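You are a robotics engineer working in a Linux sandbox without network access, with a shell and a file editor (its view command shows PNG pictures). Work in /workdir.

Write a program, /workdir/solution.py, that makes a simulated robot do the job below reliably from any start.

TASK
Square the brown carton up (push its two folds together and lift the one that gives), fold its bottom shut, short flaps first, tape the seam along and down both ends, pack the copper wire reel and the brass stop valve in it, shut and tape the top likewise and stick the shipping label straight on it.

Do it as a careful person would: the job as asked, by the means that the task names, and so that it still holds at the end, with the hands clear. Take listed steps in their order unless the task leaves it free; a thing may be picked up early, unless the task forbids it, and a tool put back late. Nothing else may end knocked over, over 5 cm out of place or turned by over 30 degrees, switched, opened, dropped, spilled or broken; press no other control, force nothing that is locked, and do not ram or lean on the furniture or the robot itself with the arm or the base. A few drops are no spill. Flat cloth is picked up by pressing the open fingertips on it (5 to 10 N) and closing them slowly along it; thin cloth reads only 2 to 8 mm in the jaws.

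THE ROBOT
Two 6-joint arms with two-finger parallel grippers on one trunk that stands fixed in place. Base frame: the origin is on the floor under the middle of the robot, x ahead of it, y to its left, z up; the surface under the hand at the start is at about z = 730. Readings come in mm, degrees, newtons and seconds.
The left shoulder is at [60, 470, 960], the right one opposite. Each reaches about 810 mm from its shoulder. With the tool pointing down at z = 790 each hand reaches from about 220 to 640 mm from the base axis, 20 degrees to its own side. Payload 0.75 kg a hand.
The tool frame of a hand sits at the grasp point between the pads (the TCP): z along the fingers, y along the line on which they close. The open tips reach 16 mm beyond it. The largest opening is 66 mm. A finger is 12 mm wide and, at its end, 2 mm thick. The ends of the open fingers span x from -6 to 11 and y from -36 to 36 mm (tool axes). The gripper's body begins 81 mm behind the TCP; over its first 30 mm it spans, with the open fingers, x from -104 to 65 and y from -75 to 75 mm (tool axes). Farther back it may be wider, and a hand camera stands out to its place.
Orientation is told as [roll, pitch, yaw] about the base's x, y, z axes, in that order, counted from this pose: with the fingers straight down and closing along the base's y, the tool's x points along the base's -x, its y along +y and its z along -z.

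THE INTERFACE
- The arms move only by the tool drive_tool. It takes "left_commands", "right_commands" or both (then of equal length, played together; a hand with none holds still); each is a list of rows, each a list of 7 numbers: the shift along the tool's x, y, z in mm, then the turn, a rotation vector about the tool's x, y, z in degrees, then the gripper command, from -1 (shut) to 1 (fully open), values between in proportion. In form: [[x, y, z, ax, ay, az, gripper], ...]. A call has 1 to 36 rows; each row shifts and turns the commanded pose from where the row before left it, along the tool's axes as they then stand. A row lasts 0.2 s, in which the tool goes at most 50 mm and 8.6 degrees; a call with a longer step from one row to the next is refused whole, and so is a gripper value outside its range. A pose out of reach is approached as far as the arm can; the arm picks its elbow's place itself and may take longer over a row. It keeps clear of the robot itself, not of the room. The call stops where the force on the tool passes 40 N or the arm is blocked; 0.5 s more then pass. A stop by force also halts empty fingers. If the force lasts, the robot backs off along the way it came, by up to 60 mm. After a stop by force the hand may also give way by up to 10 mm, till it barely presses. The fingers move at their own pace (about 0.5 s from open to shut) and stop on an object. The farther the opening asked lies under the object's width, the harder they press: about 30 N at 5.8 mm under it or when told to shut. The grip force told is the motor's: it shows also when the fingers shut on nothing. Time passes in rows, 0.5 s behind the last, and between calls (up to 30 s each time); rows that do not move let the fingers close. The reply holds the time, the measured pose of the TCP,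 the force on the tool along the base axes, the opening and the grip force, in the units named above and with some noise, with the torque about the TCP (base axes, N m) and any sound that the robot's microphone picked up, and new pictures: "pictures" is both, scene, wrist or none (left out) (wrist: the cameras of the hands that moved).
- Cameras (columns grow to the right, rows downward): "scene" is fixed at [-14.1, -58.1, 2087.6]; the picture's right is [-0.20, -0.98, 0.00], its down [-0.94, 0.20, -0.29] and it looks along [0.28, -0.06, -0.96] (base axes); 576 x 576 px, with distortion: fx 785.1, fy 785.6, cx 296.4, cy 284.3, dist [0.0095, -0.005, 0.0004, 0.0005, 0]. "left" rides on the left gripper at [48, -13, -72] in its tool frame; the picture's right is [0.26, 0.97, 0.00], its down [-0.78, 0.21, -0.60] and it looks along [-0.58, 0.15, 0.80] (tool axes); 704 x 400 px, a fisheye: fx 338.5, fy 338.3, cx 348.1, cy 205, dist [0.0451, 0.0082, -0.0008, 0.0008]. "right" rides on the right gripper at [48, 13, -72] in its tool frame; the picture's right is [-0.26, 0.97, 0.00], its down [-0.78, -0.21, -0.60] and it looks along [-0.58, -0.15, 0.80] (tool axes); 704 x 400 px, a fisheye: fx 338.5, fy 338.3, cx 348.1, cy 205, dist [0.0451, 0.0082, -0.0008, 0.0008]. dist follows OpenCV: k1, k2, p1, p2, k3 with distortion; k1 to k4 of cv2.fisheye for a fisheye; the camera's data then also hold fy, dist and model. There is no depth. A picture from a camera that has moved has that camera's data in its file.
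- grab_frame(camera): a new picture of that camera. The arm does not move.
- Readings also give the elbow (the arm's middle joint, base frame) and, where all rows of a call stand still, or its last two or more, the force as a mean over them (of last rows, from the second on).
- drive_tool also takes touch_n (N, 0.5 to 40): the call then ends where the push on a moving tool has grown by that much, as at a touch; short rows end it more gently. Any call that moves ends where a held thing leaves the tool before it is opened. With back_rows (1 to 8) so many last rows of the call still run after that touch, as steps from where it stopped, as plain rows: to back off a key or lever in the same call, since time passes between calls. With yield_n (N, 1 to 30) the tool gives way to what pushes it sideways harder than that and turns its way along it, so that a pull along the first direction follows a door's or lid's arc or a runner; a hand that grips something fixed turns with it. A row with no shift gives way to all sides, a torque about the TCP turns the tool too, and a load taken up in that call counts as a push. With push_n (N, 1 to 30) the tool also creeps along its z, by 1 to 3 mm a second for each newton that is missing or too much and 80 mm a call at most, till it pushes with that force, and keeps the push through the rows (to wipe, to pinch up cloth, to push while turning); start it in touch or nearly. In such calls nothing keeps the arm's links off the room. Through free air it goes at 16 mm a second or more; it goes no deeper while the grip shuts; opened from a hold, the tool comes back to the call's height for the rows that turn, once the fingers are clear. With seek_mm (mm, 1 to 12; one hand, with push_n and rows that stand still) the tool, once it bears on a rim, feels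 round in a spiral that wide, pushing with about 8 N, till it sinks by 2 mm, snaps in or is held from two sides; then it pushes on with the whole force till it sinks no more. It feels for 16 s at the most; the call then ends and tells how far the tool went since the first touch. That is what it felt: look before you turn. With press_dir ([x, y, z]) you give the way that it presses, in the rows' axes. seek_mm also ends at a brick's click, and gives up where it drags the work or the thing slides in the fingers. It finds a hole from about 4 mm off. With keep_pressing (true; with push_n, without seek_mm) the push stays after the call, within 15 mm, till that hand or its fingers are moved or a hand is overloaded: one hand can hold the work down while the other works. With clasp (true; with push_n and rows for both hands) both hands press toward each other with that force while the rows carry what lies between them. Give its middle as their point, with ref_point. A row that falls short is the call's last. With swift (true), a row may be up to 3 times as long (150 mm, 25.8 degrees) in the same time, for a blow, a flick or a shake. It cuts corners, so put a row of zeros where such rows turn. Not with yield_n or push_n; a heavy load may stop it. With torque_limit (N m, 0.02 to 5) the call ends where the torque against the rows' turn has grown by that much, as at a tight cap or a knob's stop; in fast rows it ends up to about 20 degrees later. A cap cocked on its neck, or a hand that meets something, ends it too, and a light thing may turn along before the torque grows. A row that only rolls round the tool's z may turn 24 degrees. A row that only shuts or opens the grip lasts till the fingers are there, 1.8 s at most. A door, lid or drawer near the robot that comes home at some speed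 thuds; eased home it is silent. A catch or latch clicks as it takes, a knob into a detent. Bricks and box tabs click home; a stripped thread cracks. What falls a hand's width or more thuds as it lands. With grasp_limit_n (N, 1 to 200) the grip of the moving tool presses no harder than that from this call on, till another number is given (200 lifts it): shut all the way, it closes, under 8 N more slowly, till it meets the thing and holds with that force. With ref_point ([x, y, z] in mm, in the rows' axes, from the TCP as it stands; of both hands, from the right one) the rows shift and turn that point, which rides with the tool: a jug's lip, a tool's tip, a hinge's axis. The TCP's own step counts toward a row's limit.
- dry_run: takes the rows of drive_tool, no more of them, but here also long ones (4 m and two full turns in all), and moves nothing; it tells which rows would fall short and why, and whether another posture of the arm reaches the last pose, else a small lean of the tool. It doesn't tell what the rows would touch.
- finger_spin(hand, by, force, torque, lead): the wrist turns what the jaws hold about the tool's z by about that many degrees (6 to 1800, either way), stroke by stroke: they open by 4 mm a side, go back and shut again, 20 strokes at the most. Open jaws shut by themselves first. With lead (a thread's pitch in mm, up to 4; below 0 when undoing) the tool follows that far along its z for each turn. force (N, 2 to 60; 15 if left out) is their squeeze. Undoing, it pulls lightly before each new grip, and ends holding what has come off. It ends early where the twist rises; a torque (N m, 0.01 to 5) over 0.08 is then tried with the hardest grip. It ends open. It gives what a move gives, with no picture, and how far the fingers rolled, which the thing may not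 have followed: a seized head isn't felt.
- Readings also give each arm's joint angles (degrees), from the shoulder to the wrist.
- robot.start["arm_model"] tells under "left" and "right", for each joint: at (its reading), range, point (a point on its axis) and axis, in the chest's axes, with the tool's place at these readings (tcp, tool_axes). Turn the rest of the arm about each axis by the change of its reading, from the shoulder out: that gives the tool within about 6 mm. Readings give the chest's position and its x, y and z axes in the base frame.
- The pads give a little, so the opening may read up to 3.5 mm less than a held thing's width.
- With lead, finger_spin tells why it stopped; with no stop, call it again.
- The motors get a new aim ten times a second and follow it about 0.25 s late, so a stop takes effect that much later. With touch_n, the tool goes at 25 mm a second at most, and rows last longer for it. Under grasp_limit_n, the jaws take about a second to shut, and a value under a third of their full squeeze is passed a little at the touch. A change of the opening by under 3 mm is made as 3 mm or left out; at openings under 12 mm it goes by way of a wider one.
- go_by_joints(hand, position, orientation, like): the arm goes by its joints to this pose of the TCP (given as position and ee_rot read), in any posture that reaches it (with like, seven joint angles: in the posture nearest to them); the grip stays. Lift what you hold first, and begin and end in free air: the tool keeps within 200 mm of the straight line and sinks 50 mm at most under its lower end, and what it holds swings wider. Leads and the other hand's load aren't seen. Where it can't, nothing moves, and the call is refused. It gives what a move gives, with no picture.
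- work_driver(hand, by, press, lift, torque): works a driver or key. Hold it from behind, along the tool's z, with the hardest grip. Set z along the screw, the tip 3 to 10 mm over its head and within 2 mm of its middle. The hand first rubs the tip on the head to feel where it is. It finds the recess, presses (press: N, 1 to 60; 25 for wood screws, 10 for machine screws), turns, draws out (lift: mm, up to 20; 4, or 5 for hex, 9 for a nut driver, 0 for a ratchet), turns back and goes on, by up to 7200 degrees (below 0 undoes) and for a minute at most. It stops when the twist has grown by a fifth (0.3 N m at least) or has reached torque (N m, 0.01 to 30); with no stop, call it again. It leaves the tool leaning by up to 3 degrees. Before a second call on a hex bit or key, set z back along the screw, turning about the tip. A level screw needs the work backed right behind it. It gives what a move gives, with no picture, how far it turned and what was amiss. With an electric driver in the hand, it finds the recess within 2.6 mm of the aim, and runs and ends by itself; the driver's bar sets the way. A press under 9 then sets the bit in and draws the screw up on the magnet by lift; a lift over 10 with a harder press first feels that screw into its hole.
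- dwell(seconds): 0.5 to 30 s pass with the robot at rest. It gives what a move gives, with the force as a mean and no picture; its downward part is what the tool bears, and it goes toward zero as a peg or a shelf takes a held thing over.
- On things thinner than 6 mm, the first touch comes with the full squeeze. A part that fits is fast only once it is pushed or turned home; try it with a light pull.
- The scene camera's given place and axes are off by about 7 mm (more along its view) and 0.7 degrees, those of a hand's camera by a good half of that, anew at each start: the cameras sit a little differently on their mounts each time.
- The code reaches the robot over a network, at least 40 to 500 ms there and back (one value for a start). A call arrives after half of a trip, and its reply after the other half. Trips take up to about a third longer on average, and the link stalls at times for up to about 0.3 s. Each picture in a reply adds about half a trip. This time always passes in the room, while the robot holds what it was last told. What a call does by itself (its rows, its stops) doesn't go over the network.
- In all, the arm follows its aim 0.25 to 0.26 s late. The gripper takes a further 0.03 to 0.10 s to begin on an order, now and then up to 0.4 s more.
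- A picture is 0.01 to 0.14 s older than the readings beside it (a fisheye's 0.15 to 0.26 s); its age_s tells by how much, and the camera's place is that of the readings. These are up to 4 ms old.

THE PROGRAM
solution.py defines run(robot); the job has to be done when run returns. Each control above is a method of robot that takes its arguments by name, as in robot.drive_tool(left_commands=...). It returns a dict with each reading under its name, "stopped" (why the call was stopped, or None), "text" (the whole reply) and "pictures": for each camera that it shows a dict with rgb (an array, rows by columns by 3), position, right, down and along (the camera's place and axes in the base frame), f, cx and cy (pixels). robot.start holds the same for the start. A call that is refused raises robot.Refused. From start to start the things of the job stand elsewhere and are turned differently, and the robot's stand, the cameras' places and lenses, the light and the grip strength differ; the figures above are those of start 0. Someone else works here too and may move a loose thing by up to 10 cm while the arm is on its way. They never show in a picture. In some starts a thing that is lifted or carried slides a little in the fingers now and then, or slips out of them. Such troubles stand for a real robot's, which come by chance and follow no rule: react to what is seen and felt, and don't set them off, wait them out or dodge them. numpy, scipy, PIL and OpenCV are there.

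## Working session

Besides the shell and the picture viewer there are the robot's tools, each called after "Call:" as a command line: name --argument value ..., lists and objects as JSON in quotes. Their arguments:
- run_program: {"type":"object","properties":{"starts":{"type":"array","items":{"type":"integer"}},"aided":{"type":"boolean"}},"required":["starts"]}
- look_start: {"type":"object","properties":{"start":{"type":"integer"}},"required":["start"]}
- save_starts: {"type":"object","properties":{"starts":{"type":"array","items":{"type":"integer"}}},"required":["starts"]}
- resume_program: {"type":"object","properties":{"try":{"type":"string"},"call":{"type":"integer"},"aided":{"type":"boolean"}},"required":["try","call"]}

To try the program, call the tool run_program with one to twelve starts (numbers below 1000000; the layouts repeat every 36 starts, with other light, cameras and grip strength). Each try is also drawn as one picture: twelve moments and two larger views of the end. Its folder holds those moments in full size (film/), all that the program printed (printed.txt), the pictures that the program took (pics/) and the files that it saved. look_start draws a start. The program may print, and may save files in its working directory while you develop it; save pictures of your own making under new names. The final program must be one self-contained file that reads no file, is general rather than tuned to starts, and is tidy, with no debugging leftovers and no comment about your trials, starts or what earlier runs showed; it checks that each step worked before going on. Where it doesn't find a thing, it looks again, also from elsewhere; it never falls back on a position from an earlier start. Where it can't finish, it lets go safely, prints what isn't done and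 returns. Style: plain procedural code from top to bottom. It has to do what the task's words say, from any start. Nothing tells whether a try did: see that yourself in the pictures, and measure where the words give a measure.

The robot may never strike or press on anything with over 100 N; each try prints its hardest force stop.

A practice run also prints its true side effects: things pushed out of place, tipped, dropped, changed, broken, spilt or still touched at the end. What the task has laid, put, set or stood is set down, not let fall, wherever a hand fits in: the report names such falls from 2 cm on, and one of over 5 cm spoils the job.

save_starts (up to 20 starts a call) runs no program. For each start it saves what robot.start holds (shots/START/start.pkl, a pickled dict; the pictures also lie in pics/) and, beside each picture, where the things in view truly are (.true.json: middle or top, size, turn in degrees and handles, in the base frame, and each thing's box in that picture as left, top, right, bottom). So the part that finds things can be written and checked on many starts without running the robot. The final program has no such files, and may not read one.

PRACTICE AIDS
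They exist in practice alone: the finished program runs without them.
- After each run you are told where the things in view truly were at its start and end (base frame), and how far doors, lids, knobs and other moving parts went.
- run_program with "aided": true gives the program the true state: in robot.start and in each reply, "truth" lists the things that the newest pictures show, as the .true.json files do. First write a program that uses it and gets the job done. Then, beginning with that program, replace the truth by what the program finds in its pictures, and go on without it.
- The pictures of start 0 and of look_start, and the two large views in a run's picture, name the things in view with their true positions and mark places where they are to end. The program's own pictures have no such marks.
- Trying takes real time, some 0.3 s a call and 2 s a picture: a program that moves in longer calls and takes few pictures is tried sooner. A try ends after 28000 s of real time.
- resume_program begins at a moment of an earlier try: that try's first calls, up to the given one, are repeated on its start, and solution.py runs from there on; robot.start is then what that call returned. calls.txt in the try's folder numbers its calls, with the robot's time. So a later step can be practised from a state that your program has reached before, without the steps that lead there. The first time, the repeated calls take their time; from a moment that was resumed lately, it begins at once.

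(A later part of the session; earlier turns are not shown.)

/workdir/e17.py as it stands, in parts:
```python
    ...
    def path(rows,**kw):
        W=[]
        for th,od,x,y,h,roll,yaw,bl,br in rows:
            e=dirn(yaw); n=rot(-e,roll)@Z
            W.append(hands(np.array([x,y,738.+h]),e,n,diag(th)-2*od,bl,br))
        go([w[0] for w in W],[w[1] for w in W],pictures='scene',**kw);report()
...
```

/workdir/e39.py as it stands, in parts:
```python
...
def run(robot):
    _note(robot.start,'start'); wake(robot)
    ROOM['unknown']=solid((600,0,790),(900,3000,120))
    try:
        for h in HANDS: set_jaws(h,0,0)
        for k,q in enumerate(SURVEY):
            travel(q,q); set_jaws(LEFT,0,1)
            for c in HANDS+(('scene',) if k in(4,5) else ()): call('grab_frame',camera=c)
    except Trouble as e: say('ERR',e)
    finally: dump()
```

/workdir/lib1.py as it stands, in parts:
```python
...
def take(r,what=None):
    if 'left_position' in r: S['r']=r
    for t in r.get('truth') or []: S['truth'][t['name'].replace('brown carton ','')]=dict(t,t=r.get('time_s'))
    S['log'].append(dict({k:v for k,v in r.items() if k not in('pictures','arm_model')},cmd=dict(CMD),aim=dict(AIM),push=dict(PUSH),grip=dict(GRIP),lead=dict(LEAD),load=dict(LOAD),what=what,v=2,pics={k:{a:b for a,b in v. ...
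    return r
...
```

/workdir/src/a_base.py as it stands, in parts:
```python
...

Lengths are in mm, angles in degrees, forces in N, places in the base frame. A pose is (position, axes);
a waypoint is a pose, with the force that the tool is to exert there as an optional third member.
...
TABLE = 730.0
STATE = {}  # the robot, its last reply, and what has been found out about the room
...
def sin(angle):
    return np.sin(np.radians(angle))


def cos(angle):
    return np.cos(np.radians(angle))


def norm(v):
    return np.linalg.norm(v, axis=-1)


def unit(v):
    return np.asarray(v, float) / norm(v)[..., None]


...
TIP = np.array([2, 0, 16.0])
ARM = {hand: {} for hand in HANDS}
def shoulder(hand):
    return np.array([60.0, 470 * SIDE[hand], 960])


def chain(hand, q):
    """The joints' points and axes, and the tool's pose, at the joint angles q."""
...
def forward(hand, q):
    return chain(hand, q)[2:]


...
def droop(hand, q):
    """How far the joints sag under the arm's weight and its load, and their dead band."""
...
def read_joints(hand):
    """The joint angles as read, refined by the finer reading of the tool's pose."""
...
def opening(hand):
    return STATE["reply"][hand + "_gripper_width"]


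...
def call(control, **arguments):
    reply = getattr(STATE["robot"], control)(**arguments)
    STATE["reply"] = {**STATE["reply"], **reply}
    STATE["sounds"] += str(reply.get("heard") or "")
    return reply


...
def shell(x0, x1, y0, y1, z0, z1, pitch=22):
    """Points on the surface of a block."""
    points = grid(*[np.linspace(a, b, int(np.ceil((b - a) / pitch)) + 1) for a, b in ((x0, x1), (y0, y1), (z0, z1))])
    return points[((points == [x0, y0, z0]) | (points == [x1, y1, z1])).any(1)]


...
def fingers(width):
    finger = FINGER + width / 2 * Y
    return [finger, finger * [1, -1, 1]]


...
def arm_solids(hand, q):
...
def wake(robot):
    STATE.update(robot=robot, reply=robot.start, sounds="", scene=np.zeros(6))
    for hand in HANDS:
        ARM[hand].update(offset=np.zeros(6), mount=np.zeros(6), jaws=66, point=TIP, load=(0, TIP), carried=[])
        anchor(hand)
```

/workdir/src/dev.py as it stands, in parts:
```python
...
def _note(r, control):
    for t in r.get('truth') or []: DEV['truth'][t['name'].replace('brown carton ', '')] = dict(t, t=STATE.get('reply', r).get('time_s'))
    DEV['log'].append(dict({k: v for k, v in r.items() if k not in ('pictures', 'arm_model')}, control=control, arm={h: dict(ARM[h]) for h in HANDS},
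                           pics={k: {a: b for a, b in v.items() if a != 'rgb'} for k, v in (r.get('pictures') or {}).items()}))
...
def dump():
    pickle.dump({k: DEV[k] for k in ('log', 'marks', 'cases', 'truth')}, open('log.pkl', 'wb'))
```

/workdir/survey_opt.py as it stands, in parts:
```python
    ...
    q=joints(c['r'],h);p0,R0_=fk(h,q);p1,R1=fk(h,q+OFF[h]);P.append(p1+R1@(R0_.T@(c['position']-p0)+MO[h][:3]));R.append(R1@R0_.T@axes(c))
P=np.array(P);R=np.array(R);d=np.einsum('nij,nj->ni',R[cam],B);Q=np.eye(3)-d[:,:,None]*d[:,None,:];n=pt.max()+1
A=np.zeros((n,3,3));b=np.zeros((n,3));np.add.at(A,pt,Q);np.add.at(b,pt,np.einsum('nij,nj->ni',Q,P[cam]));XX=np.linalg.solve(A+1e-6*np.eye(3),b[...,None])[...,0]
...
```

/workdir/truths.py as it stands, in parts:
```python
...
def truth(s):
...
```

View /workdir/v/m.png

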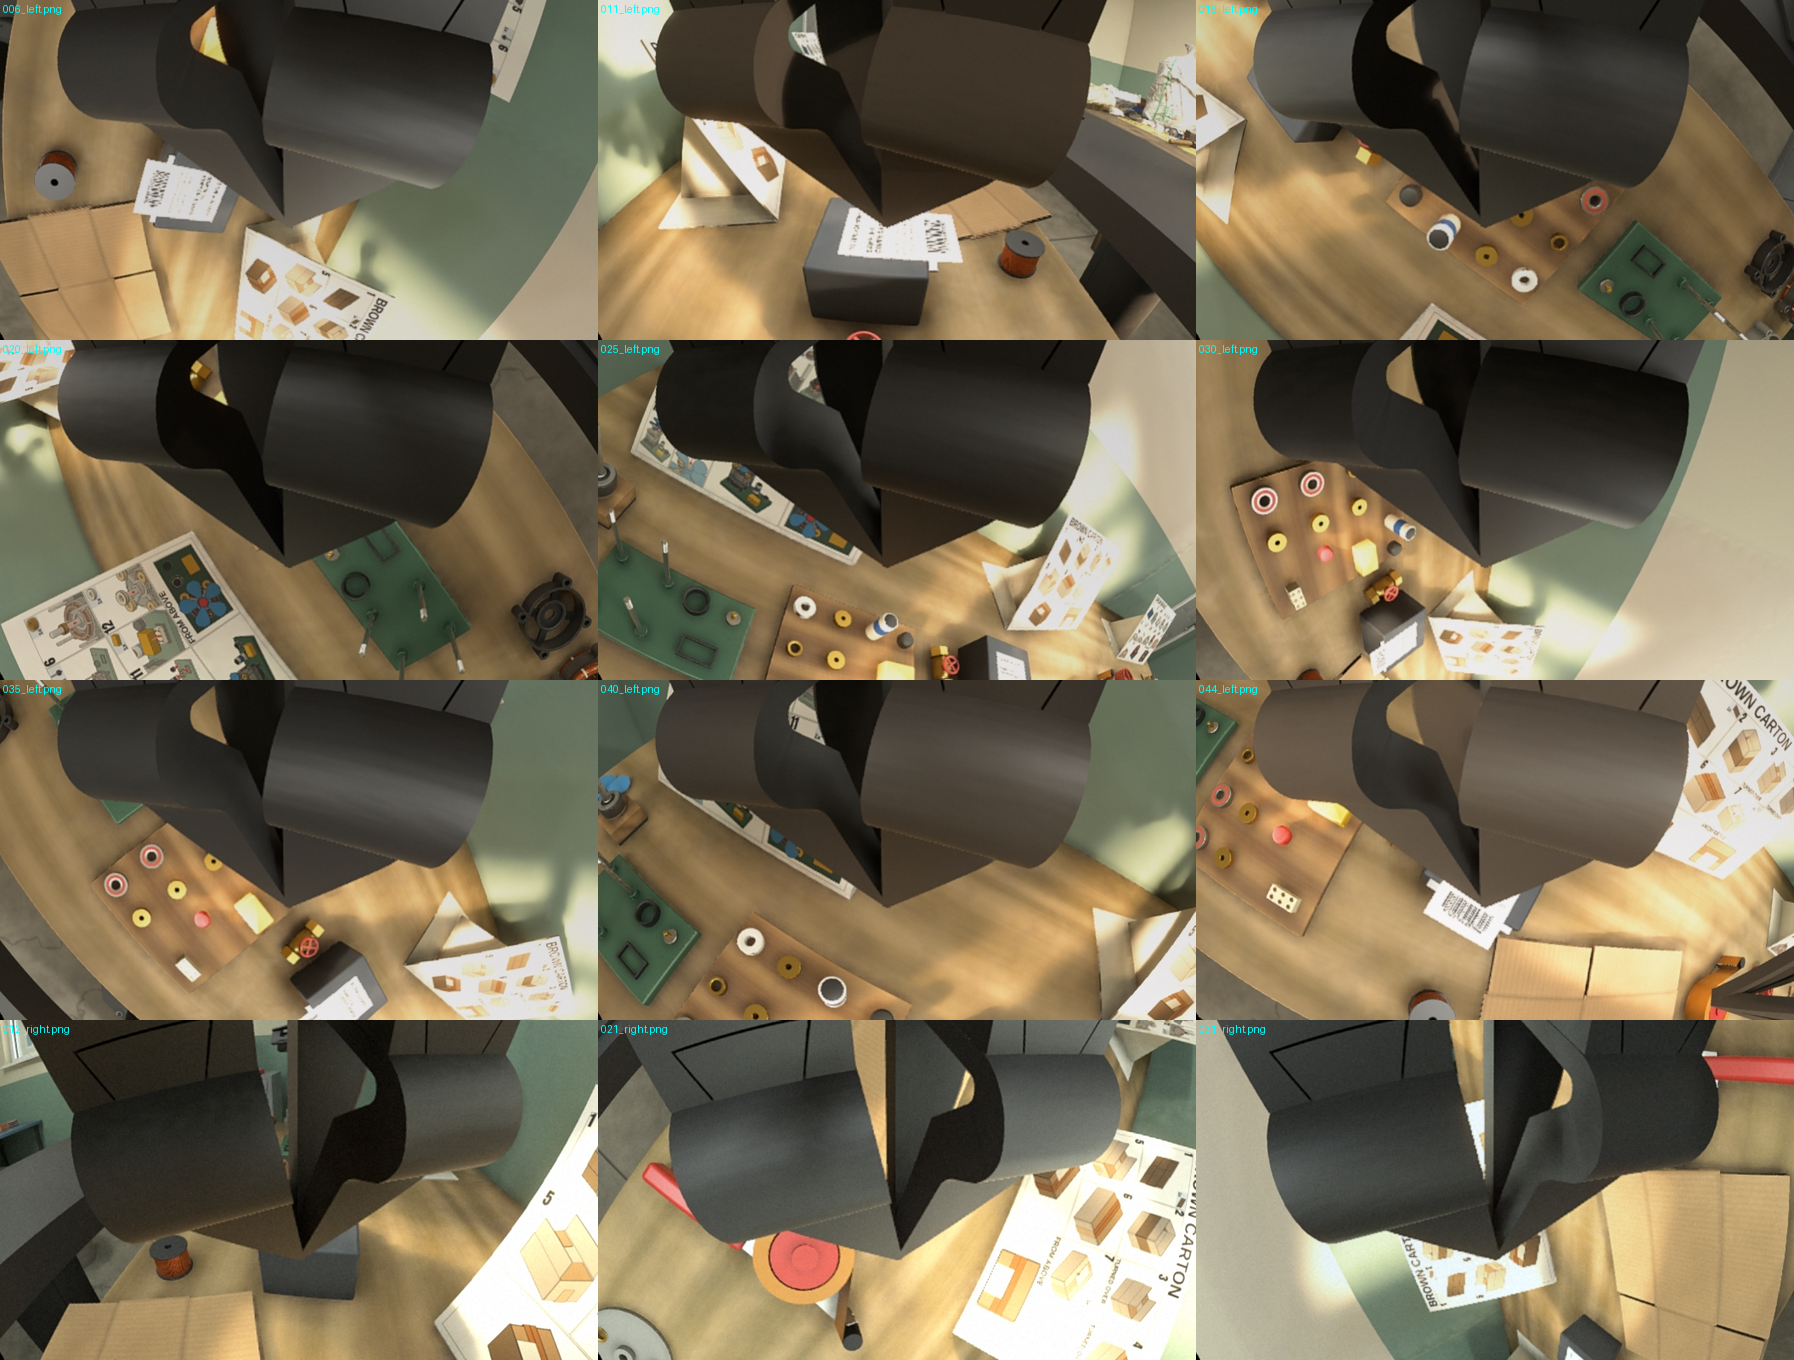

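```bash
cd /workdir && cat > src/b_camera.py <<'E'


# ---------------------------------------------------------------- cameras

def project(view, points):
    """The pixels at which a view shows the points."""
    x, y, z = np.moveaxis((points - view["pose"][0]) @ view["pose"][1], -1, 0)
    k = view["dist"]
    if view["model"] == "fisheye":
        r = np.hypot(x, y) + 1e-9
        t = np.minimum(np.arctan2(r, z), 1.5)
        scale = t * np.polyval([*k[3::-1], 1], t * t) / r
    else:
        z = np.maximum(z, 1)
        r2 = np.minimum((x * x + y * y) / z**2, 1)
        scale = (1 + r2 * (k[0] + r2 * k[1])) / z
    return np.stack([view["cx"] + view["f"] * x * scale, view["cy"] + view["fy"] * y * scale], -1)


def rays(view, pixels):
    """The directions, in the camera's axes, that it sees at the pixels."""
    d = (pixels - [view["cx"], view["cy"]]) / [view["f"], view["fy"]]
    t = r = norm(d) + 1e-9
    fisheye = view["model"] == "fisheye"
    for _ in range(8):
        t = r / np.polyval([*view["dist"][3 if fisheye else 1::-1], 1], t * t)
    t = t if fisheye else np.arctan(t)
    return np.column_stack([d * (np.sin(t) / r)[:, None], np.cos(t)])


def camera_pose(view, errors):
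    """Where a view was truly taken from, given the errors of the joints' readings and of the mounts."""
    p, axes = view["given"]
    if view["camera"] == "scene":
        return p + errors[24:27], Rotation.from_rotvec(errors[27:], True).as_matrix() @ axes
    hand = view["camera"]
    offset, shift, turn = np.split(errors[12 * HANDS.index(hand):][:12], [6, 9])
    read, true = forward(hand, view["joints"][hand]), forward(hand, view["joints"][hand] + offset)
    return (true[0] + true[1] @ (read[1].T @ (p - read[0]) + shift),
            true[1] @ Rotation.from_rotvec(turn, True).as_matrix() @ read[1].T @ axes)


def unhidden(view):
    """The part of a picture that neither arm covers."""
    free = np.ones(view["rgb"].shape[:2], np.uint8)
    for hand in HANDS:
        q = view["joints"][hand] + ARM[hand]["offset"]
        p, axes = forward(hand, q)
        parts = [finger[k:k + 12] for finger in fingers(view["jaws"][hand]) for k in range(0, 24, 6)]
        parts += [shell(-28, 28, *sorted([s * view["jaws"][hand] / 2, s * (view["jaws"][hand] / 2 + 22)]), -70, -48, 8)
                  for s in (1, -1)]
        parts = [part @ axes.T + p for part in parts + ARM[hand]["carried"]]
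        if hand != view["camera"]:
            parts += [middle + (shell(-1, 1, -1, 1, -1, 1, 0.5) * half) @ turn.T
                      for middle, turn, half in arm_solids(hand, q)[1:]]
        for part in parts:
            part = part[unit(part - view["pose"][0]) @ view["pose"][1][:, 2] > 0.1]
            if len(part) > 2:
                cv2.fillConvexPoly(free, cv2.convexHull(project(view, part).astype(np.int32)), 0)
    return cv2.erode(free, np.ones((13, 13)), borderValue=0)


def settle_view(view):
    view["pose"] = camera_pose(view, STATE["errors"])
    view["free"] = unhidden(view)
    return view


def photograph(*cameras):
    views = []
    for camera in cameras:
        picture = call("grab_frame", camera=camera)["pictures"][camera]
        u, _, v = np.linalg.svd(np.column_stack([picture["right"], picture["down"], picture["along"]]))
        views.append(settle_view(dict(picture, camera=camera, given=(np.array(picture["position"]), u @ v),
                                      joints={hand: read_joints(hand) for hand in HANDS},
                                      jaws={hand: opening(hand) for hand in HANDS})))
    return views


def features(view):
    sift = cv2.SIFT_create(contrastThreshold=0.012)
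    grey = cv2.resize(cv2.cvtColor(view["rgb"], cv2.COLOR_RGB2GRAY), None, fx=2, fy=2, interpolation=cv2.INTER_CUBIC)
    points, marks = sift.detectAndCompute(grey, cv2.resize(view["free"], None, fx=2, fy=2))
    best = [k for k in np.argsort([-point.response for point in points]) if 2.5 < points[k].size < 24][:1500]
    if not best:
        return np.zeros((0, 3)), np.zeros((0, 128))
    pixels = (np.array([points[k].pt for k in best]) - 0.75) / 2
    return rays(view, pixels), np.sqrt(marks[best] / marks[best].sum(1, keepdims=True))


def match(views, found, slack):
    """Follows features from view to view; gives each sighting's view, point and direction."""
    first = np.cumsum([0] + [len(directions) for directions, _ in found])
    links = [np.zeros((2, 0), int)]
    for i, j in zip(*np.triu_indices(len(views), 1)):
        base = views[j]["pose"][0] - views[i]["pose"][0]
        if norm(base) < 20 or min(len(found[i][0]), len(found[j][0])) < 2:
            continue
        a, b = (found[k][0] @ views[k]["pose"][1].T for k in (i, j))
        possible = (np.abs(unit(np.cross(base, a)) @ b.T) < slack) & ((a @ base)[:, None] > b @ base)
        unlike = np.where(possible, 1 - found[i][1] @ found[j][1].T, 1)
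        partner, (least, second) = unlike.argmin(1), np.partition(unlike, 1, axis=1)[:, :2].T
        good = np.flatnonzero((least < np.minimum(0.55 * second, 0.1))
                              & (unlike.argmin(0)[partner] == np.arange(len(a))))
        if len(good) < 12:
            continue
        pa, pb = found[i][0][good], found[j][0][partner[good]]
        agree = cv2.findEssentialMat(pa[:, :2] / pa[:, 2:], pb[:, :2] / pb[:, 2:], np.eye(3), cv2.RANSAC, 0.999, 0.005)[1]
        if agree is not None and (agree > 0).sum() >= 10:
            good = good[agree.ravel() > 0]
            links.append(np.array([first[i] + good, first[j] + partner[good]]))
    links = np.hstack(links)
    track = connected_components(coo_matrix((np.ones(links.shape[1]), links), (first[-1], first[-1])), False)[1]
    seen = np.bincount(track)[track] >= 2
    return (np.repeat(np.arange(len(views)), np.diff(first))[seen], np.unique(track[seen], return_inverse=True)[1],
            np.vstack([directions for directions, _ in found])[seen])


def total(index, values):
    sums = np.zeros((index.max() + 1, *values.shape[1:]))
    np.add.at(sums, index, values)
    return sums


def adjust(views, sightings, errors, tolerances):
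    """Bundle adjustment of the errors; also gives the points seen and by how many pixels each sighting misses."""
    camera, point, direction = sightings
    likely = np.r_[np.tile([0.6, 0.6, 0.6, 1.8, 1.2, 1.8, 3, 3, 3, 0.3, 0.3, 0.3], 2), 7, 7, 7, 0.7, 0.7, 0.7]
    cloud = None
    for tolerance in tolerances:
        (p, axes), *nudged = [[np.array(part) for part in zip(*[camera_pose(view, errors + nudge) for view in views])]
                              for nudge in np.vstack([np.zeros(30), 1e-3 * np.eye(30)])]
        motion = 1e3 * np.stack([np.hstack([p2 - p, Rotation.from_matrix(axes2 @ axes.transpose(0, 2, 1)).as_rotvec()])
                                 for p2, axes2 in nudged], -1)
        ray = np.einsum("nij,nj->ni", axes[camera], direction)
        if cloud is None:
            across = np.eye(3) - ray[:, :, None] * ray[:, None]
            cloud = np.linalg.solve(total(point, across) + 1e-4 * np.eye(3),
                                    total(point, across @ p[camera, :, None]) + 1e-4 * np.c_[[600, 0, TABLE]])[..., 0]
        sight = cloud[point] - p[camera]
        miss = 340 * (unit(sight) - ray)
        weight = (1 / (tolerance**2 + norm(miss)**2))[:, None, None]
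        by_point = 340 * (np.eye(3) - unit(sight)[:, :, None] * unit(sight)[:, None]) / norm(sight)[:, None, None]
        by_error = np.concatenate([-by_point, 340 * np.cross(np.eye(3), ray[:, None])], 2) @ motion[camera]
        both = np.concatenate([by_error, miss[:, :, None]], 2)
        coupling = total(point, weight * by_point @ both)
        solved = np.linalg.solve(total(point, weight * by_point @ by_point) + 1e-5 * np.eye(3), coupling)
        normal = (weight * both).reshape(-1, 31).T @ both.reshape(-1, 31)
        normal -= coupling.reshape(-1, 31).T @ solved.reshape(-1, 31)
        step = -np.linalg.solve(normal[:30, :30] + np.diag(likely**-2), normal[:30, 30] + errors / likely**2)
        errors, cloud = errors + step, cloud - solved @ np.r_[step, 1]
    return errors, cloud, norm(miss)


def calibrate(views):
    """Finds the errors of the joints' readings and of the cameras' mounts from what the views have in common."""
    found = [features(view) for view in views]
    for slack, tolerances in ((0.15, (20, 20, 10, 5, 3, 2, 1, 1)), (0.01, (3, 2, 1, 1, 0.7, 0.7))):
        sightings = match(views, found, slack)
        if len(sightings[0]) < 100:
            return False
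        STATE["errors"], cloud, miss = adjust(views, sightings, STATE["errors"], tolerances)
        for k, hand in enumerate(HANDS):
            ARM[hand]["offset"] = STATE["errors"][12 * k:12 * k + 6]
        for view in views:
            settle_view(view)
    STATE['cloud'] = cloud, sightings, miss
    agreeing = np.bincount(sightings[0][miss < 1], minlength=len(views))
    return all(sum(n > 20 for n, view in zip(agreeing, views) if view["camera"] == hand) >= 5 for hand in HANDS)
E
sed -i 's/sounds="", scene=np.zeros(6))/sounds="", errors=np.zeros(30))/; s/offset=np.zeros(6), mount=np.zeros(6), jaws/offset=np.zeros(6), jaws/; /block_diag/d' src/a_base.py
cat > off.py <<'E'
"""offline helpers: exec this, then V=load(run)"""
import glob,json,pickle,sys,time
for f in sorted(glob.glob('/workdir/src/[a-z]_*.py')): exec(compile(open(f).read(),f,'exec'))
np.set_printoptions(precision=1,suppress=True,linewidth=200)
def reset():
    STATE.update(errors=np.zeros(30))
    for h in HANDS: ARM[h].update(offset=np.zeros(6),jaws=66,point=TIP,load=(0,TIP),carried=[])
def load(run,errors=None):
    reset();D=pickle.load(open(f'/workdir/runs/{run}/log.pkl','rb'));V=[];truth={};pics={}
    if errors is not None:
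        STATE['errors']=errors
        for k,h in enumerate(HANDS): ARM[h]['offset']=errors[12*k:12*k+6]
    for f in sorted(glob.glob(f'/workdir/runs/{run}/pics/*.json')):
        if 'true' in f: continue
        c=json.load(open(f));pics[(f.split('_')[-1][:-5],*np.round(c['position'],1),c['age_s'])]=f[:-5]+'.png'
    for i,r in enumerate(D['log']):
        if 'left_position' in r: STATE['reply']=r
        for t in r.get('truth') or []: truth[t['name'].replace('brown carton ','')]=t
        if r['control']!='grab_frame': continue
        for n,p in r['pics'].items():
            f=pics[(n,*np.round(p['position'],1),p['age_s'])]
            u,_,v=np.linalg.svd(np.column_stack([p['right'],p['down'],p['along']]))
            for h in HANDS: ARM[h]['carried']=r['arm'][h]['carried']
            V.append(settle_view(dict(p,rgb=cv2.imread(f)[:,:,::-1].copy(),camera=n,given=(np.array(p['position']),u@v),joints={h:read_joints(h) for h in HANDS},jaws={h:opening(h) for h in HANDS},file=f,index=i,truth=dict(truth))))
    return V,truth
def sheet(tiles,cols,scale=1,out='/workdir/v/m.png'):
    tiles=[np.dstack([t]*3) if t.ndim==2 else t for t in tiles]
    h=max(t.shape[0] for t in tiles);w=max(t.shape[1] for t in tiles);W=np.zeros((h*((len(tiles)+cols-1)//cols),w*cols,3),np.uint8)
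    for k,t in enumerate(tiles): W[k//cols*h:k//cols*h+t.shape[0],k%cols*w:k%cols*w+t.shape[1]]=t
    cv2.imwrite(out,cv2.resize(W[:,:,::-1],None,fx=scale,fy=scale,interpolation=cv2.INTER_AREA))
E
cat > t1.py <<'E'
exec(open('off.py').read())
for s in sys.argv[1:]:
    t0=time.time();V,tr=load(f'053_start{s}');ok=calibrate(V);cloud,(cam,pt,d),miss=STATE['cloud'];e=STATE['errors']
    n=np.bincount(pt[miss<1],minlength=len(cloud));g=cloud[n>=3];L=tr['shipping label'];lab=g[(norm((g-L['centre'])[:,:2])<45)&(abs(g[:,2]-805)<12)]
    print(s,ok,f'{time.time()-t0:.0f}s med {np.median(miss):.2f}',np.bincount(cam[miss<1],minlength=len(V)),'label z',np.round(np.median(lab[:,2])-805,1) if len(lab) else None);print('   ',e[:12],e[12:24],e[24:])
    pickle.dump(e,open(f'runs/053_start{s}/err.pkl','wb'))
E
python3 t1.py 1 4 8 12 16 21 > /tmp/o1 & python3 t1.py 23 24 25 26 32 34 > /tmp/o2; wait; cat /tmp/o1 /tmp/o2
```

```text
1 True 36s med 0.35 [439 376 406 367 437 274 424 377 339 256 317 301 186 325 600 513 464 453 284 165] label z 0.7
    [-0.3  0.  -0.1  1.1  0.2  1.4  2.8 -0.3 -2.2 -0.2  0.3  0. ] [-0.5 -0.2  0.1  0.8  0.5 -2.2 -2.1  1.   1.9  0.3 -0.  -0.1] [ 8.6 -7.   2.   0.   0.4 -0. ]
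4 True 31s med 0.33 [337 217 132 178 244 256 243 327 382 199 552 220 178 514 298 332 189 331 338 152] label z -2.8
    [-0.3  0.1  0.5  0.  -1.   3.8  0.5  1.6 -3.4  0.2  0.1 -0.1] [ 0.1  0.3  0.   0.7 -1.5  0.2  1.6  1.1  0.3  0.3 -0.2  0. ] [-0.5  2.8 10.3 -0.1  0.1  0.3]
8 True 34s med 0.31 [467 399 333 212 231 351 315 341 250 192 448 243 169 476 525 455 413 445 186 139] label z -4.6
    [-1.3  0.5 -0.1  3.5  0.6 -0.4 -0.9 -0.4  5.7  0.2  0.2 -0. ] [ 0.2  0.7  0.1 -0.7 -0.1 -0.2  7.5 -0.1 -3.   0.2 -0.2  0. ] [ 7.8 -6.8 -0.6 -0.3  1.3 -0.7]
12 True 41s med 0.44 [423 491 394 415 330 208 276 265 342 271 546 270 161 499 520 493 514 376 142 175] label z 1.4
    [-0.9 -0.1 -0.1  3.2  0.2 -0.6  2.4  2.7 -4.5  0.  -0.2 -0.1] [-1.7 -0.1  0.1  3.8  1.3 -1.8 -1.6  1.8 12.4 -0.   0.2 -0.1] [-3.9 -2.6  3.6 -0.1 -0.6 -0.4]
16 True 26s med 0.28 [146 264 142 111 103 325 184 475 202 207 576 101 135 565 198 404 106 266 241 223] label z 0.5
    [-0.3 -0.  -0.1  0.7 -0.7  1.7  0.7  2.9  0.2 -0.2 -0.3 -0.1] [ 0.6  0.2 -0.1 -1.7 -0.8  0.1  1.6 -0.7 -3.1 -0.4 -0.1  0. ] [ 4.4 -2.5  0.8 -0.   0.4  0.2]
21 True 30s med 0.29 [343 248 208 142 124 232 274 322 235 212 481 146 142 461 249 318 228 382 241 249] label z 3.7
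    [-1.1 -0.5  0.2  1.4  0.7 -1.  -0.1 -3.  -6.3 -0.1 -0.2  0. ] [ 0.6 -0.3  0.  -0.3 -1.7 -0.7  0.6  0.7 -6.4  0.5 -0.3 -0. ] [-1.6 -1.1 12.  -0.  -0.7  0.4]
23 True 31s med 0.26 [265 223  67 135  80 188 143 346 252 270 447 101 172 391 164 168  95 219 297 267] label z 1.6
    [-2.2 -0.5  0.1  3.7  2.6 -2.1 -3.  -0.4  2.   0.  -0.2  0.1] [-0.3  0.2 -0.4  3.3 -1.6 -1.1 -5.7 -3.7 -1.7  0.2 -0.2 -0. ] [ 2.8  3.1 -9.3  0.3 -0.5  0.8]
24 True 39s med 0.36 [350 363 230 347 232 375 274 316 343 297 475 181 173 452 347 426 352 462 183 212] label z 0.4
    [ 0.2  0.1  0.1  0.2 -1.2 -1.9  6.2  0.3 -7.6 -0.   0.1  0. ] [-1.4 -0.2  0.2  3.1  1.   0.8  3.6  5.2 -6.9  0.2 -0.4  0. ] [-4.6  4.8  6.3  0.3 -0.1 -0.1]
25 True 42s med 0.33 [395 332 193 171 243 263 352 473 369 305 590 239 245 554 345 420 229 292 462 244] label z 2.1
    [-0.2 -0.  -0.2  0.6 -1.   0.9 -0.9  1.4 -1.1 -0.   0.3 -0. ] [-1.5 -0.5  0.4  3.5 -0.9  1.4 -1.2 -1.3  2.7  0.3 -0.4  0.1] [ 2.6  1.3 -0.  -0.1  0.4 -0.6]
26 True 38s med 0.38 [443 512 421 418 405 337 382 429 182 241 378  70 157 378 453 612 413 430 117 197] label z -0.3
    [ 0.8  0.5 -0.6 -1.2  0.4  0.2 -4.4  5.   2.   0.  -0.4 -0. ] [-0.6  0.1  0.2  0.8  1.1  0.1 -1.7 -0.9 -0.2  0.3  0.3  0. ] [ 2.3 -2.   2.6  0.3  0.2 -0.5]
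32 True 46s med 0.36 [479 394 308 287 301 304 271 514 245 254 622 140 241 619 459 531 346 382 333 232] label z -0.9
    [-0.3  0.2 -0.1  0.6  0.  -0.8  4.8  2.3  3.2 -0.2 -0.1 -0. ] [-0.9 -0.1  0.6  2.4 -1.2  2.7  4.8 -0.7 -9.  -0.1  0.2  0.1] [-3.2 -0.3  6.6 -0.3 -0.2  0.2]
34 True 16s med 0.31 [323 202 115 156 132 249 172 431 284 258 443 164 194 473 228 289 145 282 247 219] label z 0.5
    [-0.5 -0.3  0.2  0.4  0.9 -0.7 -3.6  5.5  6.9 -0.2  0.1 -0. ] [-0.7 -0.  -0.   2.8 -0.4  0.5  1.8 -4.6 -1.  -0.1  0.   0. ] [-0.2  2.1 -1.6 -0.3 -0.3  0.2]
```

```bash
cd /workdir && cat > t2.py <<'E'
exec(open('off.py').read())
import os
os.environ['OMP_NUM_THREADS']='1'
def moment(hand,q):
    ARM[hand]['load']=(0,TIP);return droop(hand,q)[0]/[1,1.22,.8,5.5,4,1]
def adj(views,sightings,errors,likely,tolerances=(2,1,1,.7,.7,.7)):
    camera,point,direction=sightings;cloud=None;n=len(errors)
    def cp(v,e):
        e=e.copy()
        if v['camera']!='scene':
            k=HANDS.index(v['camera']);e[12*k+1:12*k+5]+=e[30:34]*v['m'][1:5];e[12*k:12*k+6]+=e[34:40]*v['dirn']
        p,A=camera_pose(v,e[:30])
        if v['camera']!='scene': p=p+e[40+3*k:43+3*k]
        return p,A
    kk=np.array([{'left':0,'right':1,'scene':2}[v['camera']] for v in views])[camera]
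    for tolerance in tolerances:
        (p, axes), *nudged = [[np.array(part) for part in zip(*[cp(view, errors + nudge) for view in views])] for nudge in np.vstack([np.zeros(n), 1e-3 * np.eye(n)])]
        motion = 1e3 * np.stack([np.hstack([p2 - p, Rotation.from_matrix(axes2 @ axes.transpose(0, 2, 1)).as_rotvec()]) for p2, axes2 in nudged], -1)
        def dirs(f):
            t=np.arccos(direction[:,2])*(1+f/100);return np.einsum("nij,nj->ni", axes[camera], np.c_[unit(direction[:,:2])*np.sin(t)[:,None],np.cos(t)])
        ray=dirs(errors[46:49][kk]);dr=(dirs(errors[46:49][kk]+.01)-ray)*100
        if cloud is None:
            across = np.eye(3) - ray[:, :, None] * ray[:, None]
            cloud = np.linalg.solve(total(point, across) + 1e-4 * np.eye(3), total(point, across @ p[camera, :, None]) + 1e-4 * np.c_[[600, 0, TABLE]])[..., 0]
        sight = cloud[point] - p[camera]; miss = 340 * (unit(sight) - ray)
        weight = (1 / (tolerance**2 + norm(miss)**2))[:, None, None]
        by_point = 340 * (np.eye(3) - unit(sight)[:, :, None] * unit(sight)[:, None]) / norm(sight)[:, None, None]
        by_error = np.concatenate([-by_point, 340 * np.cross(np.eye(3), ray[:, None])], 2) @ motion[camera]
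        by_error[np.arange(len(kk)),:,46+kk]=-340*dr
        both = np.concatenate([by_error, miss[:, :, None]], 2)
        coupling = total(point, weight * by_point @ both)
        solved = np.linalg.solve(total(point, weight * by_point @ by_point) + 1e-5 * np.eye(3), coupling)
        normal = (weight * both).reshape(-1, n+1).T @ both.reshape(-1, n+1)- coupling.reshape(-1, n+1).T @ solved.reshape(-1, n+1)
        step = -np.linalg.solve(normal[:n, :n] + np.diag(likely**-2), normal[:n, n] + errors / likely**2)
        errors, cloud = errors + step, cloud - solved @ np.r_[step, 1]
    return errors,cloud,norm(miss)
base=np.r_[np.tile([0.6, 0.6, 0.6, 1.8, 1.2, 1.8, 4, 4, 4, 0.3, 0.3, 0.3], 2), 7, 7, 7, 0.7, 0.7, 0.7]
for s in sys.argv[1:]:
    run=f'053_start{s}';e=pickle.load(open(f'runs/{run}/err.pkl','rb'));V,tr=load(run,e);f=f'runs/{run}/sight.pkl'
    if not os.path.exists(f): pickle.dump(match(V,[features(v) for v in V],.01),open(f,'wb'))
    sg=pickle.load(open(f,'rb'));last={}
    for v in V:
        h=v['camera']
        if h!='scene': q=v['joints'][h];v['m']=moment(h,q);v['dirn']=np.sign(q-last.get(h,np.array([45,15,75,0,90,45])));last[h]=q
    out=f'{s:>2}'
    for name,idx,val in(('base',[],0),('flex',range(30,34),2),('lash',range(34,40),.3),('mount',range(40,46),3),('focal',range(46,49),1),('all',[*range(30,40),46,47,48],1)):
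        lk=np.r_[base,np.full(19,1e-4)];lk[list(idx)]=val
        e2,cloud,miss=adj(V,sg,np.r_[e,np.zeros(19)],lk);n=np.bincount(sg[1][miss<1],minlength=len(cloud));g=cloud[n>=3];L=tr['shipping label'];lab=g[(norm((g-L['centre'])[:,:2])<45)&(abs(g[:,2]-805)<12)]
        c=np.log(1+(miss/.7)**2).sum();c0=c if name=='base' else c0
        out+=f' | {name} {c-c0:.0f} z{np.median(lab[:,2])-805:+.1f} '+(str(np.round(e2[list(idx)]*100).astype(int)) if name!='all' else '')
    print(out)
E
export OMP_NUM_THREADS=1 OPENBLAS_NUM_THREADS=1; python3 t2.py 1 4 8 12 16 21 > /tmp/o1 & python3 t2.py 23 24 25 26 32 34 > /tmp/o2; wait; cat /tmp/o1 /tmp/o2 | tr -s ' '
```

```text
 1 | base 0 z+0.2 [] | flex -5 z+0.1 [ 0 -6 11 45] | lash -29 z-0.8 [ 1 4 1 -1 -1 3] | mount -75 z+1.5 [-181 246 81 -49 -102 -169] | focal -8 z+0.2 [ -2 -12 -64] | all -44 z+0.2 
 4 | base 0 z-2.3 [] | flex -19 z-2.3 [ -5 -38 -36 -19] | lash -35 z-2.2 [ 0 2 2 1 -2 3] | mount -118 z-3.6 [ 47 8 156 -67 -33 -355] | focal -17 z-2.4 [ 0 -24 -39] | all -55 z-2.4 
 8 | base 0 z-4.9 [] | flex -20 z-4.0 [ 5 9 -66 -16] | lash -29 z-4.2 [-1 3 0 1 -1 3] | mount -11 z-4.9 [-65 140 -37 -38 -39 49] | focal -8 z-4.9 [ 6 -12 -10] | all -49 z-3.1 
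12 | base 0 z+1.2 [] | flex -90 z+2.7 [20 1 -2 18] | lash -95 z+2.5 [ 1 10 4 0 0 1] | mount -725 z-1.4 [ -76 263 -549 138 -249 463] | focal -104 z+1.3 [-15 48 -27] | all -232 z+3.8 
16 | base 0 z+0.0 [] | flex -18 z+1.3 [ 3 16 -107 -91] | lash -17 z+0.3 [-1 2 1 1 -2 0] | mount -88 z+1.0 [ 75 -90 -266 -176 89 265] | focal -7 z+0.2 [-14 11 -28] | all -30 z+1.0 
21 | base 0 z+4.0 [] | flex -9 z+4.5 [ 2 30 -37 -35] | lash -26 z+3.2 [ 0 0 -3 -1 -3 1] | mount -23 z+1.9 [ 224 91 -196 -159 -58 0] | focal -3 z+3.9 [ 2 5 -20] | all -31 z+3.3 
23 | base 0 z+2.0 [] | flex -23 z+3.2 [ 7 -4 -144 -146] | lash -22 z+2.7 [ 0 6 3 2 -1 -2] | mount -4 z+2.6 [ 242 40 135 -272 -44 19] | focal -2 z+2.0 [ 2 6 -55] | all -50 z+3.8 
24 | base 0 z+0.3 [] | flex -15 z+0.2 [ 4 26 56 33] | lash -59 z+0.7 [-1 2 0 1 -1 7] | mount -202 z-0.3 [-148 147 184 212 -189 -314] | focal -2 z+0.3 [ 6 1 -21] | all -70 z+0.4 
25 | base 0 z+2.2 [] | flex -16 z+3.0 [ 8 -2 -64 -60] | lash -26 z+2.2 [ 0 3 0 0 -2 1] | mount -30 z+1.9 [-201 112 43 148 -145 -70] | focal -3 z+2.1 [ 7 3 -44] | all -31 z+2.6 
26 | base 0 z-1.9 [] | flex -11 z-2.4 [-5 22 33 5] | lash -17 z-1.3 [ 0 -1 0 2 0 1] | mount -476 z-4.0 [-209 82 -675 135 -54 593] | focal -45 z-0.3 [-27 16 -32] | all -72 z-1.0 
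32 | base 0 z-0.9 [] | flex -12 z-0.0 [ 7 10 -52 -40] | lash -15 z-0.6 [ 0 3 0 0 -1 0] | mount -343 z-1.8 [ -6 91 -465 63 -130 358] | focal -18 z-0.9 [-10 13 -60] | all -38 z-0.3 
34 | base 0 z+1.0 [] | flex -31 z+2.6 [ 15 33 -104 -114] | lash -42 z+1.6 [-1 6 3 3 -1 -2] | mount -115 z+1.3 [ 13 31 -308 1 -84 324] | focal -4 z+0.8 [ 6 10 -9] | all -57 z+2.1 
```

```bash
cd /workdir && python3 - <<'E'
s=open('t2.py').read()
s=s.replace("""        if v['camera']!='scene': p=p+e[40+3*k:43+3*k]
""","""        if v['camera']!='scene':
            h=v['camera'];M=Rotation.from_rotvec([*e[49+2*k:51+2*k],0],True).as_matrix();pts=v['pts']
            p=p+e[53+2*k]*unit(pts[2]-pts[1])+e[54+2*k]*unit(pts[4]-pts[2])
            o=shoulder(h)-127*Z;p=o+M@(p-o)+e[40+3*k:43+3*k];A=M@A
""").replace("last[h]=q","last[h]=q;v['pts']=chain(h,q)[0]").replace("np.full(19,","np.full(27,").replace("np.zeros(19)","np.zeros(27)")
s=s.replace("""(('base',[],0),('flex',range(30,34),2),('lash',range(34,40),.3),('mount',range(40,46),3),('focal',range(46,49),1),('all',[*range(30,40),46,47,48],1))""","""(('base',[],0),('mount',range(40,46),3),('tilt',range(49,53),.5),('m+t',[*range(40,46),*range(49,53)],[3]*6+[.5]*4),('len',range(53,57),3),('all',range(30,57),[2]*4+[.3]*6+[3]*6+[1]*3+[.5]*4+[3]*4))""")
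s=s.replace("if name!='all' else ''","if name not in('all','mount') else ''")
open('t2.py','w').write(s)
E
export OMP_NUM_THREADS=1 OPENBLAS_NUM_THREADS=1; python3 t2.py 1 4 8 12 16 21 > /tmp/o1 & python3 t2.py 23 24 25 26 32 34 > /tmp/o2; wait; cat /tmp/o1 /tmp/o2 | tr -s ' '
```

```text
 1 | base 0 z+0.2 [] | mount -75 z+1.5 | tilt -46 z+3.7 [ -7 -43 -11 -33] | m+t -90 z+3.8 [-121 253 -119 -13 -152 10 -18 -43 -8 -29] | len -60 z+0.8 [ -50 -102 -196 -99] | all -151 z+4.3 
 4 | base 0 z-2.3 [] | mount -118 z-3.6 | tilt -149 z-1.8 [-11 -17 -4 17] | m+t -152 z-2.7 [ 54 29 -78 -67 -57 -121 -9 -17 0 17] | len -74 z-3.2 [ 104 -4 -183 30] | all -192 z-3.3 
 8 | base 0 z-4.9 [] | mount -11 z-4.9 | tilt -19 z-1.7 [ -8 -29 4 -40] | m+t -42 z-1.7 [ 33 199 -50 -65 -98 44 -17 -26 3 -37] | len -22 z-4.0 [ -5 -56 -27 -119] | all -92 z-1.4 
12 | base 0 z+1.2 [] | mount -725 z-1.4 | tilt -854 z-0.1 [ 0 47 35 -27] | m+t -1101 z-0.8 [-114 352 -75 120 -364 -37 -13 51 43 -23] | len -656 z+2.6 [-334 -124 123 -386] | all -1145 z-0.8 
16 | base 0 z+0.0 [] | mount -88 z+1.0 | tilt -106 z+2.0 [ -2 7 6 -40] | m+t -114 z+2.1 [ 95 -97 2 -126 99 2 2 7 3 -38] | len -96 z+0.8 [-14 183 170 -54] | all -138 z+1.3 
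21 | base 0 z+4.0 [] | mount -23 z+1.9 | tilt -19 z+2.4 [ 4 28 11 20] | m+t -33 z+1.0 [ 195 128 -125 -198 -85 -59 -2 29 12 22] | len -39 z+2.9 [ -78 17 -42 -127] | all -82 z-0.3 
23 | base 0 z+2.0 [] | mount -4 z+2.6 | tilt -58 z+3.0 [-32 -11 14 -1] | m+t -69 z+3.0 [ 240 134 33 -277 -125 103 -37 -9 15 2] | len -16 z+2.9 [ 82 -23 -44 -142] | all -87 z+3.0 
24 | base 0 z+0.3 [] | mount -202 z-0.3 | tilt -194 z-0.4 [-11 -8 -6 28] | m+t -270 z-1.0 [-157 180 -26 192 -230 -113 -11 -10 6 27] | len -110 z+0.7 [ -6 -144 -205 -86] | all -353 z-1.7 
25 | base 0 z+2.2 [] | mount -30 z+1.9 | tilt -15 z+3.7 [ -4 -20 7 -9] | m+t -58 z+3.3 [-184 163 -7 163 -180 -35 -7 -18 15 -8] | len -44 z+2.5 [ -9 -53 -136 -149] | all -124 z+2.8 
26 | base 0 z-1.9 [] | mount -476 z-4.0 | tilt -597 z+1.4 [ 34 21 22 -52] | m+t -598 z-1.1 [-193 58 -170 154 -26 82 18 20 9 -51] | len -410 z-0.0 [-293 193 196 -209] | all -631 z-0.8 
32 | base 0 z-0.9 [] | mount -343 z-1.8 | tilt -452 z-1.4 [ 16 35 22 -15] | m+t -470 z-2.0 [ -32 100 -75 52 -115 -28 13 33 24 -14] | len -343 z-0.5 [-172 70 123 -235] | all -534 z-3.3 
34 | base 0 z+1.0 [] | mount -115 z+1.3 | tilt -208 z+1.7 [ 4 26 17 -27] | m+t -215 z+1.5 [ -5 61 -3 -18 -84 -14 3 28 19 -25] | len -134 z+1.9 [ -52 101 87 -229] | all -245 z+0.6 
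```

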